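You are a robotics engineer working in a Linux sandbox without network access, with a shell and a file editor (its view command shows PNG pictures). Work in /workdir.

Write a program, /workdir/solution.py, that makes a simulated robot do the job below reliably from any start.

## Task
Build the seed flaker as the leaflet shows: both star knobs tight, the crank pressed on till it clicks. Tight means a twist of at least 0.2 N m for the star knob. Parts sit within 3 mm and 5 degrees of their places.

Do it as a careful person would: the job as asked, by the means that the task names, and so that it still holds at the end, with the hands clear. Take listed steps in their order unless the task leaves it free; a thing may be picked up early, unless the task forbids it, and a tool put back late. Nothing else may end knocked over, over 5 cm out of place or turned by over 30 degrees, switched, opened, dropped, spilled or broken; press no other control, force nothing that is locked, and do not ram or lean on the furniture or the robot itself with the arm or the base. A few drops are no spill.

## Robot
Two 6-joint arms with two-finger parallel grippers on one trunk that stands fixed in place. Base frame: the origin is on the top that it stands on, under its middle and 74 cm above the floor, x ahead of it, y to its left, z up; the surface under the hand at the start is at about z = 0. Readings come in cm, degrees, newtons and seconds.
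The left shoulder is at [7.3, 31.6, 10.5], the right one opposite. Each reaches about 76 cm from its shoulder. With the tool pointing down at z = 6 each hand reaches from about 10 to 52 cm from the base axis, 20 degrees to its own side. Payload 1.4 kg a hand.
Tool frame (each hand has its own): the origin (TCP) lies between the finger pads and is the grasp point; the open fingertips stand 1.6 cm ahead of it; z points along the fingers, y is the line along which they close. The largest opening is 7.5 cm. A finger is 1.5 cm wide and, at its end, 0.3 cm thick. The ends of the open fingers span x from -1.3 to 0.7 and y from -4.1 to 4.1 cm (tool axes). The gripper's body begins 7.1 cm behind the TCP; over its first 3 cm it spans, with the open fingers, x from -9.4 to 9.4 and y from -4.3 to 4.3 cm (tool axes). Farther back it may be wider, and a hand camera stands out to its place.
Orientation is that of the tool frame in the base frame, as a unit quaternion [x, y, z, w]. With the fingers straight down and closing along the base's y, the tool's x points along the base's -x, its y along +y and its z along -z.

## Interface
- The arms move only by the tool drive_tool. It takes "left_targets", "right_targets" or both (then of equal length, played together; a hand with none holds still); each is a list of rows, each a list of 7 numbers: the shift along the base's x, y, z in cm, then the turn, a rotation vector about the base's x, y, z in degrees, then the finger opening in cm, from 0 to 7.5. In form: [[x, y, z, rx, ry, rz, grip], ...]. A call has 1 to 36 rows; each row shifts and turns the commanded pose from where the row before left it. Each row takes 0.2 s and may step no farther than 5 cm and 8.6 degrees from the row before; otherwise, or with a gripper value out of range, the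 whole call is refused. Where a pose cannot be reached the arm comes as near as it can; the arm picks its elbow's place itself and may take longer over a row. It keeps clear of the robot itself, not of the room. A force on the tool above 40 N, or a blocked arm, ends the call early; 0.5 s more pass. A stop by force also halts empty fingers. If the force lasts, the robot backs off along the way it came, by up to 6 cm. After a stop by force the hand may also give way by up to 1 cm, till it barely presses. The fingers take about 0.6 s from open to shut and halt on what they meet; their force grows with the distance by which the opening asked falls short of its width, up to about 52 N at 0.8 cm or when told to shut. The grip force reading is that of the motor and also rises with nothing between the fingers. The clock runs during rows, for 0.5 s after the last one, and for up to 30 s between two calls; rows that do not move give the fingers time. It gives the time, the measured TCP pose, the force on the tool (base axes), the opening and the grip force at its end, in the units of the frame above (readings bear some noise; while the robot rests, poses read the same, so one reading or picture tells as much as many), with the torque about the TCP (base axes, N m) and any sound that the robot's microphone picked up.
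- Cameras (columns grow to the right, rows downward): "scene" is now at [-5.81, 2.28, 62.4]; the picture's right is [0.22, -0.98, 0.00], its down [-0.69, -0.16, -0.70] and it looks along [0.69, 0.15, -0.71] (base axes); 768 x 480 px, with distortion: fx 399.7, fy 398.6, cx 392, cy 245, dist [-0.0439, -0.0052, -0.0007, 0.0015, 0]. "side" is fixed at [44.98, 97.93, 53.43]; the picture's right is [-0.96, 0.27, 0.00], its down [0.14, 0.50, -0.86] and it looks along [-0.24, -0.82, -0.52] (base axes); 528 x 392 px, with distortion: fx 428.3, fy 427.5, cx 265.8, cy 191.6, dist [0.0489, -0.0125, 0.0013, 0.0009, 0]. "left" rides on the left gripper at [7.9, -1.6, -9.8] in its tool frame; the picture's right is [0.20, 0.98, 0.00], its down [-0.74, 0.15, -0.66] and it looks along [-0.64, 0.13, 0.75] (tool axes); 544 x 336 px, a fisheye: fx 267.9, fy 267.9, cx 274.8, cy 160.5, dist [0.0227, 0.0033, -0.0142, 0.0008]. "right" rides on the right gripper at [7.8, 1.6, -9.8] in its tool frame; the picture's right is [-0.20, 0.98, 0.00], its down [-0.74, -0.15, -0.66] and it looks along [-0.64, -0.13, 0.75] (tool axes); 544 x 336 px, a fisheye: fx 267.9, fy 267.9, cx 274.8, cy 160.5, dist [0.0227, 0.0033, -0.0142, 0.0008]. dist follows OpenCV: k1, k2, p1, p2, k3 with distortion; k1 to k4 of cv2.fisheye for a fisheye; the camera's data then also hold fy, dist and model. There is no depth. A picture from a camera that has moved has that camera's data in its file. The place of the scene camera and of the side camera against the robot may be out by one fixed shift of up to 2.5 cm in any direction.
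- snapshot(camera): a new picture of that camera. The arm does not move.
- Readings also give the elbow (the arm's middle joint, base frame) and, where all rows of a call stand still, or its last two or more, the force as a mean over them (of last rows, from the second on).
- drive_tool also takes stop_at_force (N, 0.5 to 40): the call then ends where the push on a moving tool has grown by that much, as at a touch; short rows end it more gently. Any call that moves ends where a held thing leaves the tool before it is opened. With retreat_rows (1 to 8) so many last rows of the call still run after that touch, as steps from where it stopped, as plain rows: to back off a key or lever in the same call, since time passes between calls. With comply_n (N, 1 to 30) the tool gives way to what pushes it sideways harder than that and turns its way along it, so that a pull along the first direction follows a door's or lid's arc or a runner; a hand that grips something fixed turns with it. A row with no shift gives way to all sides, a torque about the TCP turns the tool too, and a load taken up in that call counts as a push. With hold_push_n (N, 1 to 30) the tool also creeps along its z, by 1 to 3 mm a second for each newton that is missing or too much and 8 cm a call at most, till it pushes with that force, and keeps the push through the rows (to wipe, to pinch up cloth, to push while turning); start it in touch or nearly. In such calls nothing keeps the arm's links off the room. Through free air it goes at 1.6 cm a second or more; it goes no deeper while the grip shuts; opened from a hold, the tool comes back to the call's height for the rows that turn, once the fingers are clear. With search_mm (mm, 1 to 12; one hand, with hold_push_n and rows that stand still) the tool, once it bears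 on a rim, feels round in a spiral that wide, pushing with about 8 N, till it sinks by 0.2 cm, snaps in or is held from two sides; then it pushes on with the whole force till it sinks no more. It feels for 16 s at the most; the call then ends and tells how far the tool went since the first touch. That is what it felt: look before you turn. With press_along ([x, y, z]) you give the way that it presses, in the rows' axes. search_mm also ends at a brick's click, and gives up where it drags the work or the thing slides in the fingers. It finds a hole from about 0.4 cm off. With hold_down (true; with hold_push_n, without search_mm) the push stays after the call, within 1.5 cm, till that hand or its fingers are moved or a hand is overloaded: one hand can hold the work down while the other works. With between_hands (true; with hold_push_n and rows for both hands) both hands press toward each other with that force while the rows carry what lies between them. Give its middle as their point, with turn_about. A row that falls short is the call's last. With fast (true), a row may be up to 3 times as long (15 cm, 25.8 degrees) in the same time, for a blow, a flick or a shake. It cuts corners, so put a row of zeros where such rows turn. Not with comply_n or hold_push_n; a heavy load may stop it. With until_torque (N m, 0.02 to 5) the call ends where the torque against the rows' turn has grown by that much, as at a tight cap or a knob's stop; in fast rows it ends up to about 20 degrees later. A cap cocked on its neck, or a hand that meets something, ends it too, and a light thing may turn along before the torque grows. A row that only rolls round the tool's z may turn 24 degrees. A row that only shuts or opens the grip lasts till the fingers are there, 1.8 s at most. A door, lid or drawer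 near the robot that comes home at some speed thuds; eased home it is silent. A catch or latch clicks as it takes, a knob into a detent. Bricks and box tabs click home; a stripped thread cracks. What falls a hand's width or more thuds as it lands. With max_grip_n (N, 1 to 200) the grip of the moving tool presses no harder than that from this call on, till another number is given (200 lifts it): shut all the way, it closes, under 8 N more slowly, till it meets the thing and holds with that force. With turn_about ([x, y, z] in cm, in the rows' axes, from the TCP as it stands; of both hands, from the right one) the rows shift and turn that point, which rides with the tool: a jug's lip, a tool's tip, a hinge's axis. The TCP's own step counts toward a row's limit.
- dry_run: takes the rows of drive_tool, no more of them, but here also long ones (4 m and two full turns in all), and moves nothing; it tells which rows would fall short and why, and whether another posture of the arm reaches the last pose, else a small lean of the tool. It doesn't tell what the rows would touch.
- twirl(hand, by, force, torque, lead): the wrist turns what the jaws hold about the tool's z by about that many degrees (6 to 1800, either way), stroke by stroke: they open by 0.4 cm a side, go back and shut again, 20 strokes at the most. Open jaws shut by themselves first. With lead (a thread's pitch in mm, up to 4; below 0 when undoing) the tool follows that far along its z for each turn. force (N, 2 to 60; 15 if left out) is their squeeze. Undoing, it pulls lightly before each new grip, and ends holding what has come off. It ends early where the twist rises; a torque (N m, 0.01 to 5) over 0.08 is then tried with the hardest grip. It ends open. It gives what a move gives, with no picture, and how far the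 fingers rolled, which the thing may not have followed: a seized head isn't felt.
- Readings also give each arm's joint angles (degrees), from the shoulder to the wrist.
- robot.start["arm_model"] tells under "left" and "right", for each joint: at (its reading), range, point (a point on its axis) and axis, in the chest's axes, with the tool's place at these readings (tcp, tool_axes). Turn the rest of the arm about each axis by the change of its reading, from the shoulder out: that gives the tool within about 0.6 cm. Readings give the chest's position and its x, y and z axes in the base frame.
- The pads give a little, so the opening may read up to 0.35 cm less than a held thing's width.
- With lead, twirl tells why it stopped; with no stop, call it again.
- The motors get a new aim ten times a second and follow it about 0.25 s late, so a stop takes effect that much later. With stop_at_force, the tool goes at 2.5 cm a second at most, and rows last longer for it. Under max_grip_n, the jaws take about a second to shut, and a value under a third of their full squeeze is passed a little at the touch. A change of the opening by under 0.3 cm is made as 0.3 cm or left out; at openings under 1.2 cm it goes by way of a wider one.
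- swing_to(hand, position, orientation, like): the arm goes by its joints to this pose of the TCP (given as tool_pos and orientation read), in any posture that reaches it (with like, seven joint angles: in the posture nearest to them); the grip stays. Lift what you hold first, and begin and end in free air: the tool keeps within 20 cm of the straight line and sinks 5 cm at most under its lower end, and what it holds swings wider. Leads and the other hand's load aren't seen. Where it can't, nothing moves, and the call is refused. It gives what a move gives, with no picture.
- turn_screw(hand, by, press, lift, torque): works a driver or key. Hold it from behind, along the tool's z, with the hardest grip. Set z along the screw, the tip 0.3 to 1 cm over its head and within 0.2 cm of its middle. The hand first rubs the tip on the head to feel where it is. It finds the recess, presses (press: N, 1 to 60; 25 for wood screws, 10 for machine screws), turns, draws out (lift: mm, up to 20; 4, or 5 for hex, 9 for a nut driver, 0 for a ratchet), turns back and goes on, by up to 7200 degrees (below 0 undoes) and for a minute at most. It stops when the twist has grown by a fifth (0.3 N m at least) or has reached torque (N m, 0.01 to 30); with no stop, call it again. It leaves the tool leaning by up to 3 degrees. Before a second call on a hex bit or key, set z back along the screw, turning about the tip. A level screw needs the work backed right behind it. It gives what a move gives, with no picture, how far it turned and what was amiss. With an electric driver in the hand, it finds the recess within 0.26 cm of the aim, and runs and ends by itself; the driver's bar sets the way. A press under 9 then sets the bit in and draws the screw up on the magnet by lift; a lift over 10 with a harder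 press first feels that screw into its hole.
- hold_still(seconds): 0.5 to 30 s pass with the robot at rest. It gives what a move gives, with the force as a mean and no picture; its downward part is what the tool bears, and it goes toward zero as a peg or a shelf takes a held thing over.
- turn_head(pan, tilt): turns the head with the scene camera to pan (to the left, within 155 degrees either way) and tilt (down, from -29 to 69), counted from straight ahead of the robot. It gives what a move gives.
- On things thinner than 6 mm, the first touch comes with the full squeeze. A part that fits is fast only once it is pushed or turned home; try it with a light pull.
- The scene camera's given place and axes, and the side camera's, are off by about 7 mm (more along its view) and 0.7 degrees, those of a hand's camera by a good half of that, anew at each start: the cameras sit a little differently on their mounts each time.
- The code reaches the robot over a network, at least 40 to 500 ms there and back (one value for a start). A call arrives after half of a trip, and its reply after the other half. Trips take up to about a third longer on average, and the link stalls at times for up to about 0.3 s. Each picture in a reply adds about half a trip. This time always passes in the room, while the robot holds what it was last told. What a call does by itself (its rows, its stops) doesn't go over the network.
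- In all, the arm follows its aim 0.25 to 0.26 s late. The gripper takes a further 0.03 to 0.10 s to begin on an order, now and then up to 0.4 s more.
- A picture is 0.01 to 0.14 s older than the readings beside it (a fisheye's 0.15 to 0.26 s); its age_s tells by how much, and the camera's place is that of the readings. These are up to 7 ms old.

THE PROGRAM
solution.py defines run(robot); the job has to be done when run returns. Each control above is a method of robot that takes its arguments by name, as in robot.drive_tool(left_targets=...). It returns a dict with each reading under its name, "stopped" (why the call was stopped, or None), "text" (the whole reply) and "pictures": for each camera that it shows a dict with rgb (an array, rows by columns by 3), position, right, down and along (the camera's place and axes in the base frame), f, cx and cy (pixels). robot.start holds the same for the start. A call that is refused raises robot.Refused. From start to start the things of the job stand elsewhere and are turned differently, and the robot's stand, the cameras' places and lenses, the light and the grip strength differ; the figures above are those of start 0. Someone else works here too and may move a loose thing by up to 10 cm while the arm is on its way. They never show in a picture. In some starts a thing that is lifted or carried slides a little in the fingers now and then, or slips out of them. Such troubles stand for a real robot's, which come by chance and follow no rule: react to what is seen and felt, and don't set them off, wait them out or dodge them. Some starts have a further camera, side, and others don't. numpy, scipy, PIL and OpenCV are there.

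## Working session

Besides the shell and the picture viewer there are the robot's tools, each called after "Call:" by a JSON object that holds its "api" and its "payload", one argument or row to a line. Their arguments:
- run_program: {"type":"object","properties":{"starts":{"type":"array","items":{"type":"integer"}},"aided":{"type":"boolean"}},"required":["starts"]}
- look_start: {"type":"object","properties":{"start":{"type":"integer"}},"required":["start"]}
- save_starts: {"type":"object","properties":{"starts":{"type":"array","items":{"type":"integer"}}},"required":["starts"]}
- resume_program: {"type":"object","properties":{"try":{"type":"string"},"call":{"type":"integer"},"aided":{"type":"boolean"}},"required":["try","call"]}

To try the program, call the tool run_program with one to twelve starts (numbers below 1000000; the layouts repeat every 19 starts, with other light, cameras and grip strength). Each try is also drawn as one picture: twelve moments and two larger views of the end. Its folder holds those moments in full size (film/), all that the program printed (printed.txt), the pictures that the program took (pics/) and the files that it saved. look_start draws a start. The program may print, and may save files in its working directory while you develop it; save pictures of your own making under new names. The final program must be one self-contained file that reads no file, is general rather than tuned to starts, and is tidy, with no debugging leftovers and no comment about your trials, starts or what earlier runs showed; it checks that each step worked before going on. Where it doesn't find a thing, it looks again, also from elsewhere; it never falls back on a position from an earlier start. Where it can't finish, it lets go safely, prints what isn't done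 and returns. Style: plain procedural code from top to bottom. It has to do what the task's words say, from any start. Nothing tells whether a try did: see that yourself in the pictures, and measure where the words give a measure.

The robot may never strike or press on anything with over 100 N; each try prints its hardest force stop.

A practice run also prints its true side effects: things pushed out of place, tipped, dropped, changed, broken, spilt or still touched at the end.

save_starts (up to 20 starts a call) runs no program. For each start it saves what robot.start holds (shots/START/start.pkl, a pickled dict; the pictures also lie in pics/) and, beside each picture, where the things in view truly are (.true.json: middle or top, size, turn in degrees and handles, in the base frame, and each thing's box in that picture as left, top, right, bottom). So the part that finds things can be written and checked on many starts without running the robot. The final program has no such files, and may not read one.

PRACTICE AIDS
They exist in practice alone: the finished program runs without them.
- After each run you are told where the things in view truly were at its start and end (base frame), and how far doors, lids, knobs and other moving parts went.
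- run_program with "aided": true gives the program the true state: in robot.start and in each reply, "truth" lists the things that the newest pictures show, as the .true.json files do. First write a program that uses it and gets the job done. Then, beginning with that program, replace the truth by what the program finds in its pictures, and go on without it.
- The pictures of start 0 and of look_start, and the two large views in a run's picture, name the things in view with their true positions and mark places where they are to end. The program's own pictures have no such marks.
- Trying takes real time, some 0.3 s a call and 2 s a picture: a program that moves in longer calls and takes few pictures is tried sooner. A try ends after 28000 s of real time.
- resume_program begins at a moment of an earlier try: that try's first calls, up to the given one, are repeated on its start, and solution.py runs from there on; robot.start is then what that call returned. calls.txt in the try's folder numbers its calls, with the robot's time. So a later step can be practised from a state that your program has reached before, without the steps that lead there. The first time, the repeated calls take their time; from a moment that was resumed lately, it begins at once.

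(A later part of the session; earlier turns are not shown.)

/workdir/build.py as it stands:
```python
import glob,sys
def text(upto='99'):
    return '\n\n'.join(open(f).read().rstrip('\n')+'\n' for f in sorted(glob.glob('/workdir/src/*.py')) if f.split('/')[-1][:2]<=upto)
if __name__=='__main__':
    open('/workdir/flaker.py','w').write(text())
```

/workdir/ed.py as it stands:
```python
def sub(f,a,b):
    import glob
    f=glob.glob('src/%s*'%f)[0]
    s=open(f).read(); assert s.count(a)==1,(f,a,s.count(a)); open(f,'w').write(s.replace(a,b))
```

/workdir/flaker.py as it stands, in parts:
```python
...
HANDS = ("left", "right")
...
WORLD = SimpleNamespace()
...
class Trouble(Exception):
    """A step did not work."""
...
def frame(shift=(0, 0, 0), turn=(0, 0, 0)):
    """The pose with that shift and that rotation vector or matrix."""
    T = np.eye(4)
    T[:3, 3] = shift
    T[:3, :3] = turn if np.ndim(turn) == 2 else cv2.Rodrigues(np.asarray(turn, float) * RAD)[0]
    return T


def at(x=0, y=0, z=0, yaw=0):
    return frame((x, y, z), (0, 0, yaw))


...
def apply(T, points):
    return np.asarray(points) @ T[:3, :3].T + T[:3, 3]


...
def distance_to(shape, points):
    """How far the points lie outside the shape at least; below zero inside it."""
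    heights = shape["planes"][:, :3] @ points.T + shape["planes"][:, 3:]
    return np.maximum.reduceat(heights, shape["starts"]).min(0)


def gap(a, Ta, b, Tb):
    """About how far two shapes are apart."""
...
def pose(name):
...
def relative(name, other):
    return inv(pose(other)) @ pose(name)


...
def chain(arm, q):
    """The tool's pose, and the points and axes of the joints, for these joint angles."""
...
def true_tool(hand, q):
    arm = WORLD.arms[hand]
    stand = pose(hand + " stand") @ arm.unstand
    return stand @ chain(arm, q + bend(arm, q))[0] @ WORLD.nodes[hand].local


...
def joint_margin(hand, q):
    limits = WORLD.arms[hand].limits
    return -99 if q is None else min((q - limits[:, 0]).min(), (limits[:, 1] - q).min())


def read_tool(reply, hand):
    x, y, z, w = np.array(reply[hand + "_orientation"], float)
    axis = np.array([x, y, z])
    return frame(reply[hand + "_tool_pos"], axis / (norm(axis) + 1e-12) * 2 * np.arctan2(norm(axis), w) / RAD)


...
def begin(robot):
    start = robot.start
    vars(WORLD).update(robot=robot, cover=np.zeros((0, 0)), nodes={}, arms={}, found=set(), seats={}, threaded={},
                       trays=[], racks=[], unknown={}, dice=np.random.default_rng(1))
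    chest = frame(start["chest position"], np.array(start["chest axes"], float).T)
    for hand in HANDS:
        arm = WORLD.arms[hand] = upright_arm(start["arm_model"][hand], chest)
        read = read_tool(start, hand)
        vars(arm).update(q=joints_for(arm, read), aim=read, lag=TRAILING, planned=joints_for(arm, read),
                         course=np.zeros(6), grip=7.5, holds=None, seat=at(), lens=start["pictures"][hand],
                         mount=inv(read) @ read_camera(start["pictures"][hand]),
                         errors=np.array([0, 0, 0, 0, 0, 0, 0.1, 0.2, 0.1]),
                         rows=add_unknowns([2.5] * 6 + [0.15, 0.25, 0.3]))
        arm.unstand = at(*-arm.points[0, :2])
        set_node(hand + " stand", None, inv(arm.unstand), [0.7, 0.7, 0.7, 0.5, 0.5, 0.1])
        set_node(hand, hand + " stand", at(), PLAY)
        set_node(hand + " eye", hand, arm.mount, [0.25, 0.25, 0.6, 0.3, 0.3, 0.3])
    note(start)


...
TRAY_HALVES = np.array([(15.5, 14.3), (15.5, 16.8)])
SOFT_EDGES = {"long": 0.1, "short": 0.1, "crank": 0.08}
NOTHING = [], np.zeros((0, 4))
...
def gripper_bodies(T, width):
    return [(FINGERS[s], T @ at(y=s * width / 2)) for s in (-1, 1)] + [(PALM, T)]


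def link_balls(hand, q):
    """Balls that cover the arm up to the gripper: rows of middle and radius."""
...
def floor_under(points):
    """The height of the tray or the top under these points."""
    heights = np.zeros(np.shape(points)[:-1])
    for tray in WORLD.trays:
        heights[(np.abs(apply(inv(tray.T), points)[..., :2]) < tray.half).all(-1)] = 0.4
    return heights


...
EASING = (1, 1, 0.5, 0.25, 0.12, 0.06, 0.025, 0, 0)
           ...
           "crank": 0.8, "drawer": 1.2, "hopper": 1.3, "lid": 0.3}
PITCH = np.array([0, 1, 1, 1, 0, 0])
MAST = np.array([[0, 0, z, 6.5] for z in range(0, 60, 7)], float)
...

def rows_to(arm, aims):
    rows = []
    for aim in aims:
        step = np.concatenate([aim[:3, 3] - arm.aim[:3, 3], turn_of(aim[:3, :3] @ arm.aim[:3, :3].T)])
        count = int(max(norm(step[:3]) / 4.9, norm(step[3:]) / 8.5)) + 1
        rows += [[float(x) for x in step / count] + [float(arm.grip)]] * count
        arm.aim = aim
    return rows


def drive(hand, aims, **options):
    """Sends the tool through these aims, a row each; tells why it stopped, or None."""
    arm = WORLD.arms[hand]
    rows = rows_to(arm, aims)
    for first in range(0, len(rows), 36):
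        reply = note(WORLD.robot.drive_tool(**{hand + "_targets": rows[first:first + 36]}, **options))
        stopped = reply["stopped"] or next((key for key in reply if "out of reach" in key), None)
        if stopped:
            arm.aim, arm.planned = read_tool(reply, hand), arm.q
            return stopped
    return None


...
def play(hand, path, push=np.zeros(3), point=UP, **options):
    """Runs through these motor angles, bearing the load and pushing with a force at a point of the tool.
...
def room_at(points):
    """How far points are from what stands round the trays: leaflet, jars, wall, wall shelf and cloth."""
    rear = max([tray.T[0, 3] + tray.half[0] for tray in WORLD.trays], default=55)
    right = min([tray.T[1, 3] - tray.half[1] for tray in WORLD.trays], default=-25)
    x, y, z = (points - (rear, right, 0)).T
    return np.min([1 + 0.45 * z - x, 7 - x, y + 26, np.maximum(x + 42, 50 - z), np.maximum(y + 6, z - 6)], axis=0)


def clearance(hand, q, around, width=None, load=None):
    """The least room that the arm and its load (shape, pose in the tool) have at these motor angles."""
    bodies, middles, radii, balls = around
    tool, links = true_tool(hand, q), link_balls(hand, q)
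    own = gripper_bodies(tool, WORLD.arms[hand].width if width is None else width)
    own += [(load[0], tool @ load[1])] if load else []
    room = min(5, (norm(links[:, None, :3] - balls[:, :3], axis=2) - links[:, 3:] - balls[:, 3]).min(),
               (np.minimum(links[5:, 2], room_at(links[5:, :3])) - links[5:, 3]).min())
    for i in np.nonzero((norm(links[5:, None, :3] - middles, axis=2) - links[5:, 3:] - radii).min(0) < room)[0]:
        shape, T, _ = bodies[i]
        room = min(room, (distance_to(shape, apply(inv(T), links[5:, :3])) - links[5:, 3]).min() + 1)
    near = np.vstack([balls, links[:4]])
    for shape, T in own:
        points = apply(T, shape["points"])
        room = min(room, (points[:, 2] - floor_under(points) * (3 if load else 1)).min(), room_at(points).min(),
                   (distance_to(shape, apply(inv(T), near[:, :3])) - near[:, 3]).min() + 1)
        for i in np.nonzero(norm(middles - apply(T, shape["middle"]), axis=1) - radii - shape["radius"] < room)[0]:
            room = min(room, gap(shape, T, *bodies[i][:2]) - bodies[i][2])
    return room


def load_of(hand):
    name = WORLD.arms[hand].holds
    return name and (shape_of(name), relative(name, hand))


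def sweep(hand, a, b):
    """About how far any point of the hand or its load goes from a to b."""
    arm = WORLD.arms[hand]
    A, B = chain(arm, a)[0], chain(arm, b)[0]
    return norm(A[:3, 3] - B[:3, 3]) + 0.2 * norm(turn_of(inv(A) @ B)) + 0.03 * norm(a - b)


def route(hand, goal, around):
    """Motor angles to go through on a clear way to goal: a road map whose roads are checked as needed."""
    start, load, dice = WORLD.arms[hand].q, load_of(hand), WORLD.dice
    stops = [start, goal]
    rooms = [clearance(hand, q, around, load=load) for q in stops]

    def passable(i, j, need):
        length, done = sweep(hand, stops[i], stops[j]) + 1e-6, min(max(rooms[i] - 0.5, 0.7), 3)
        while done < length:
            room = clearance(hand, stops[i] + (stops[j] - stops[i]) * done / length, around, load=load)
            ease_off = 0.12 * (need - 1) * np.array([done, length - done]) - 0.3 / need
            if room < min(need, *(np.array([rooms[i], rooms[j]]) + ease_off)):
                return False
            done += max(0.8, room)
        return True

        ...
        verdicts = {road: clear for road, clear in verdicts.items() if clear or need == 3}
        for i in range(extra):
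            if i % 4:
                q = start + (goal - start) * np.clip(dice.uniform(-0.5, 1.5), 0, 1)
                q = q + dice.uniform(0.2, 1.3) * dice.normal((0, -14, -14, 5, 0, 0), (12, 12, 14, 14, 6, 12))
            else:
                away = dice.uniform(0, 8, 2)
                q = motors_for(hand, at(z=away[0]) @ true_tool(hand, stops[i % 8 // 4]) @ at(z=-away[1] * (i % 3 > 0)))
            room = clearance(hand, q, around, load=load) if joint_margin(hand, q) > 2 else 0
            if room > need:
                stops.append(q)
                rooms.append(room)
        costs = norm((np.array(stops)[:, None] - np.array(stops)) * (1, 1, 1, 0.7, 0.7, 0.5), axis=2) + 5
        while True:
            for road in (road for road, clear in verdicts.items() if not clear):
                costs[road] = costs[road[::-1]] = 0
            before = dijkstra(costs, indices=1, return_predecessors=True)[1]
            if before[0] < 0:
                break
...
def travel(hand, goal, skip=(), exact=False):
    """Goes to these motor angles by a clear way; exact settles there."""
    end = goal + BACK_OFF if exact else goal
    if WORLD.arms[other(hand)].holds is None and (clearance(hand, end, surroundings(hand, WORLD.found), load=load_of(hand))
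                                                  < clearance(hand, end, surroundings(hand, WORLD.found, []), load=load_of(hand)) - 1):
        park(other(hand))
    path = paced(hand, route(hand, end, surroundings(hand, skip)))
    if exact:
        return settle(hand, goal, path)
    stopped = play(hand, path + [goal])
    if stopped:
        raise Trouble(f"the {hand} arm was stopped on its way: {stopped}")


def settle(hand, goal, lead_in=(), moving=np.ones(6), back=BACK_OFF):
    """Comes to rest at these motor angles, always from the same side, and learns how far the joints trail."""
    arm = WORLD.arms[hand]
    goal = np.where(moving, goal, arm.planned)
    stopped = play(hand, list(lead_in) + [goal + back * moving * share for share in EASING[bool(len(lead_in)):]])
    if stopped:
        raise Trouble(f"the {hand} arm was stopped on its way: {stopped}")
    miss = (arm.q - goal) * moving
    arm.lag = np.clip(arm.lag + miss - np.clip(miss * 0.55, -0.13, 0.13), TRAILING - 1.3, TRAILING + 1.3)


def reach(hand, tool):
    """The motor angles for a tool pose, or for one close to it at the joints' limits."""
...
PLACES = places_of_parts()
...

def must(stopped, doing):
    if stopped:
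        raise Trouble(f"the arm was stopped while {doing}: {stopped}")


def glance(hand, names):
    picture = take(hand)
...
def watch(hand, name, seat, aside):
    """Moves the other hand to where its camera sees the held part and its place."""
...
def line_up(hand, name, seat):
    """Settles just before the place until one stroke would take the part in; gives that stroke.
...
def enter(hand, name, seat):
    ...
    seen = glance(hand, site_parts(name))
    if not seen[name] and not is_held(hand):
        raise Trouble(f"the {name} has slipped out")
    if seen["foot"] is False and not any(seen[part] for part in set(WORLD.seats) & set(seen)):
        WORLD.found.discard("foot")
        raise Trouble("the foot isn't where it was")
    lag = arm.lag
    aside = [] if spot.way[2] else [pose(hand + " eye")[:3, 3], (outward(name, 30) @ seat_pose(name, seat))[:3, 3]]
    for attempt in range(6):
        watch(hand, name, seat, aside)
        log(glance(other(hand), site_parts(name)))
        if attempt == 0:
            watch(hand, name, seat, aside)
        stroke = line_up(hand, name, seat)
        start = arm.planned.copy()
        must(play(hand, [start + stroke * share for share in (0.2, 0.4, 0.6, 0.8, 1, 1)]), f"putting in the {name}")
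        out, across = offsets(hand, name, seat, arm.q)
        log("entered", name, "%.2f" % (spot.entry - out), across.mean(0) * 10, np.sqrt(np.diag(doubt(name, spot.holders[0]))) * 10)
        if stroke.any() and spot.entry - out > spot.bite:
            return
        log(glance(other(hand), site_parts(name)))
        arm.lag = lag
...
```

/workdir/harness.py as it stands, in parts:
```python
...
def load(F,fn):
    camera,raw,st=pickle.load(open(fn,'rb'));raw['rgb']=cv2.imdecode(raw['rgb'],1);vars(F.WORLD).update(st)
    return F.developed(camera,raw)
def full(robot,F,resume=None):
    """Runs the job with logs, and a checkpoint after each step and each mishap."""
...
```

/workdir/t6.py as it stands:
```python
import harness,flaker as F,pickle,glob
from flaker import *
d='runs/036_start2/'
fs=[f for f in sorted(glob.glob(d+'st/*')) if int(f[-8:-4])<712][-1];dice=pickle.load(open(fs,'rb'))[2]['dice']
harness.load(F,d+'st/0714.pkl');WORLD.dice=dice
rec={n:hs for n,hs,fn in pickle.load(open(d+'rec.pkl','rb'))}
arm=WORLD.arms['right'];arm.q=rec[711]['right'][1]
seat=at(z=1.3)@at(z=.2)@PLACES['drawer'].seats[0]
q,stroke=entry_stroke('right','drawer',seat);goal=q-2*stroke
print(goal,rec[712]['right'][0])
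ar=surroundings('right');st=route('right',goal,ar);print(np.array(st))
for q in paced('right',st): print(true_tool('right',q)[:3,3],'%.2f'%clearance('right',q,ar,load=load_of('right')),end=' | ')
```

```bash
cd /workdir; cat > e2.py <<'E'
from ed import sub
import re
s=open('src/50_motion.py').read()
a=s.index('def clearance(hand');b=s.index('def load_of')
s=s[:a]+'''def clearances(hand, q, around, width=None, load=None):
    """The room that the arm and its load (shape, pose in the tool) have: to the floor, the room, the robot, each body."""
    bodies, middles, radii, balls = around
    tool, links = true_tool(hand, q), link_balls(hand, q)
    own = gripper_bodies(tool, WORLD.arms[hand].width if width is None else width)
    own += [(load[0], tool @ load[1])] if load else []
    fixed = [((links[5:, 2] - links[5:, 3]).min(), (room_at(links[5:, :3]) - links[5:, 3]).min(),
              (norm(links[:, None, :3] - balls[:, :3], axis=2) - links[:, 3:] - balls[:, 3]).min())]
    rooms, near = np.full(len(bodies), FAR), np.vstack([balls, links[:4]])
    for i in np.nonzero((norm(links[5:, None, :3] - middles, axis=2) - links[5:, 3:] - radii).min(0) < FAR)[0]:
        shape, T, _ = bodies[i]
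        rooms[i] = min(FAR, (distance_to(shape, apply(inv(T), links[5:, :3])) - links[5:, 3]).min() + 1)
    for shape, T in own:
        points = apply(T, shape["points"])
        fixed.append(((points[:, 2] - floor_under(points) * (3 if load else 1)).min(), room_at(points).min(),
                      (distance_to(shape, apply(inv(T), near[:, :3])) - near[:, 3]).min() + 1))
        for i in np.nonzero(distance_to(shape, apply(inv(T), middles)) - radii < rooms)[0]:
            rooms[i] = min(rooms[i], gap(shape, T, *bodies[i][:2]) - bodies[i][2])
    return np.r_[np.minimum(np.min(fixed, axis=0), FAR), rooms]


def clearance(*arguments, **options):
    return clearances(*arguments, **options).min()


'''+s[b:]
open('src/50_motion.py','w').write(s)
sub('50','''PITCH = np''','''FAR = 4.5
PITCH = np''')
sub('50','''    rooms = [clearance(hand, q, around, load=load) for q in stops]''','''    rooms = [clearances(hand, q, around, load=load) for q in stops]''')
sub('50','''min(max(rooms[i] - 0.5, 0.7), 3)''','''min(max(rooms[i].min() - 0.5, 0.7), 3)''')
sub('50','''            room = clearance(hand, stops[i] + (stops[j] - stops[i]) * done / length, around, load=load)
            ease_off = 0.12 * (need - 1) * np.array([done, length - done]) - 0.3 / need
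            if room < min(need, *(np.array([rooms[i], rooms[j]]) + ease_off)):
                return False
            done += max(0.8, room)
''','''            room = clearances(hand, stops[i] + (stops[j] - stops[i]) * done / length, around, load=load)
            ease_off = 0.12 * (need - 1) * np.array([[done], [length - done]]) - 0.3 / need
            if (room < np.minimum(need, (np.array([rooms[i], rooms[j]]) + ease_off).min(0))).any():
                return False
            done += max(0.8, room.min())
''')
sub('50','''            room = clearance(hand, q, around, load=load) if joint_margin(hand, q) > 2 else 0
            if room > need:
''','''            room = clearances(hand, q, around, load=load) if joint_margin(hand, q) > 2 else np.zeros(1)
            if room.min() > need or i % 4 == 0 and room.any() and (room > np.minimum(need, rooms[i % 8 // 4] - 0.1)).all():
''')
sub('50','''            arm.aim, arm.planned = read_tool(reply, hand), arm.q
''','''            arm.aim, arm.planned = read_tool(reply, hand), arm.q
            WORLD.adrift |= set(HANDS) - {hand} if reply["stopped"] else {hand}
''')
sub('30','''trays=[], racks=[], unknown={},''','''trays=[], racks=[], unknown={}, adrift=set(),''')
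sub('50','''    if exact:
        return settle(hand, goal, path)
    stopped = play(hand, path + [goal])
    if stopped:
        raise Trouble(f"the {hand} arm was stopped on its way: {stopped}")
''','''    if exact:
        settle(hand, goal, path)
    else:
        must(play(hand, path + [goal]), "on its way")
        check_arrival(hand, goal)


def check_arrival(hand, goal):
    """After a call was cut short the robot's own aim is unsure; the next rest in free air tells it again."""
    arm = WORLD.arms[hand]
    if sweep(hand, arm.q, goal) > 4:
        raise Trouble(f"the {hand} arm has met something on its way")
    if hand in WORLD.adrift:
        WORLD.adrift.remove(hand)
        there, meant = chain(arm, arm.q)[0], chain(arm, goal)[0]
        arm.aim = frame((arm.aim + there - meant)[:3, 3], (there @ inv(meant) @ arm.aim)[:3, :3])
        return False
    return True
''')
sub('50','''    stopped = play(hand, list(lead_in) + [goal + back * moving * share for share in EASING[bool(len(lead_in)):]])
    if stopped:
        raise Trouble(f"the {hand} arm was stopped on its way: {stopped}")
    miss = (arm.q - goal) * moving
''','''    must(play(hand, list(lead_in) + [goal + back * moving * share for share in EASING[bool(len(lead_in)):]]), "on its way")
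    miss = (arm.q - goal) * moving * (not lead_in or check_arrival(hand, goal))
''')
sub('50','''        must(play(hand, path + [goal]), "on its way")
        check_arrival(hand, goal)
''','''        must(play(hand, path + [goal] * (1 + 2 * (hand in WORLD.adrift))), "on its way")
        check_arrival(hand, goal)
''')
sub('80','''def must(stopped, doing):
    if stopped:
        raise Trouble(f"the arm was stopped while {doing}: {stopped}")


''','')
sub('50','''def rows_to(''','''def must(stopped, doing):
    if stopped:
        raise Trouble(f"an arm was stopped while {doing}: {stopped}")


def rows_to(''')
# nudges
sub('80','''    for attempt in range(6):
        watch(hand, name, seat, aside)''','''    first, second = 0.11 * np.eye(3)[spot.way == 0]
    for attempt, nudge in enumerate((0 * first, 0 * first, first, -first, second, -second, 2 * first, -2 * first)):
        watch(hand, name, seat, aside)''')
sub('80','''        stroke = line_up(hand, name, seat)''','''        stroke = line_up(hand, name, frame(nudge) @ seat)''')
sub('40','''"crank": 0.08}''','''"crank": 0.08, "lid": 0.06}''')
E
python3 e2.py; python3 build.py; sed -i 's/^arm=WORLD/WORLD.adrift=set();arm=WORLD/' t6.py; time python3 t6.py; cat > t7.py <<'E'
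import harness,flaker as F,pickle,glob,time
from flaker import *
harness.load(F,'runs/036_start4/st/0686.pkl');WORLD.adrift=set()
F.travel=lambda h,q:print('view',q,true_tool(h,q)[:3,3])
vp=F.viewpoint
def v(hand,g,ar,aside,dist,cov,n):
    for d in (dist,(14,24),(14,45)):
        t=time.time();q=vp(hand,g,ar,aside,d,cov,n);print(d,q,None if q is None else (true_tool(hand,q)@relative(hand+' eye',hand))[:3,3],time.time()-t)
    return q
F.viewpoint=v
for k in range(2): watch('right','drawer',at(z=.2)@PLACES['drawer'].seats[0],[pose('right eye')[:3,3]])
print(pose('right')[:3,3],pose('right eye')[:3,3])
E
python3 t7.py
```

```text
[ 79.69  33.31  70.24  61.76  85.14 -15.48] [ 79.87  33.53  70.65  61.48  85.1  -15.36]
(22, 37) [ -47.15  -47.3   126.23   82.4    54.26 -105.29] [12.28 42.8  19.96] 0.7354450225830078
(14, 24) [-116.23   24.99   63.95   61.5    87.91   -2.18] [-4.11 59.11 22.51] 1.1622960567474365
(14, 45) [-28.33 -45.34 124.96  75.06  71.45 -89.41] [13.68 43.3  22.27] 0.9373493194580078
view [-28.33 -45.34 124.96  75.06  71.45 -89.41] [22.28 35.63 16.18]
(22, 37) [ -19.8   -24.77  106.35   78.66   67.1  -106.35] [25.55 44.81 26.93] 0.9182751178741455
(14, 24) [-116.23   24.99   63.95   61.5    87.91   -2.18] [-4.11 59.11 22.51] 1.212097406387329
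(14, 45) [-116.23   24.99   63.95   61.5    87.91   -2.18] [-4.11 59.11 22.51] 1.1245417594909668
[19.48 14.35  6.59] [21.93  3.1  11.03]Traceback (most recent call last):
  File "/workdir/t6.py", line 11, in <module>
    ar=surroundings('right');st=route('right',goal,ar);print(np.array(st))
                                ~~~~~^^^^^^^^^^^^^^^^^
  File "/workdir/flaker.py", line 1325, in route
    raise Trouble(f"the {hand} arm finds no clear way")
flaker.Trouble: the right arm finds no clear way

real	0m36.252s
user	0m36.238s
sys	0m0.044s
```

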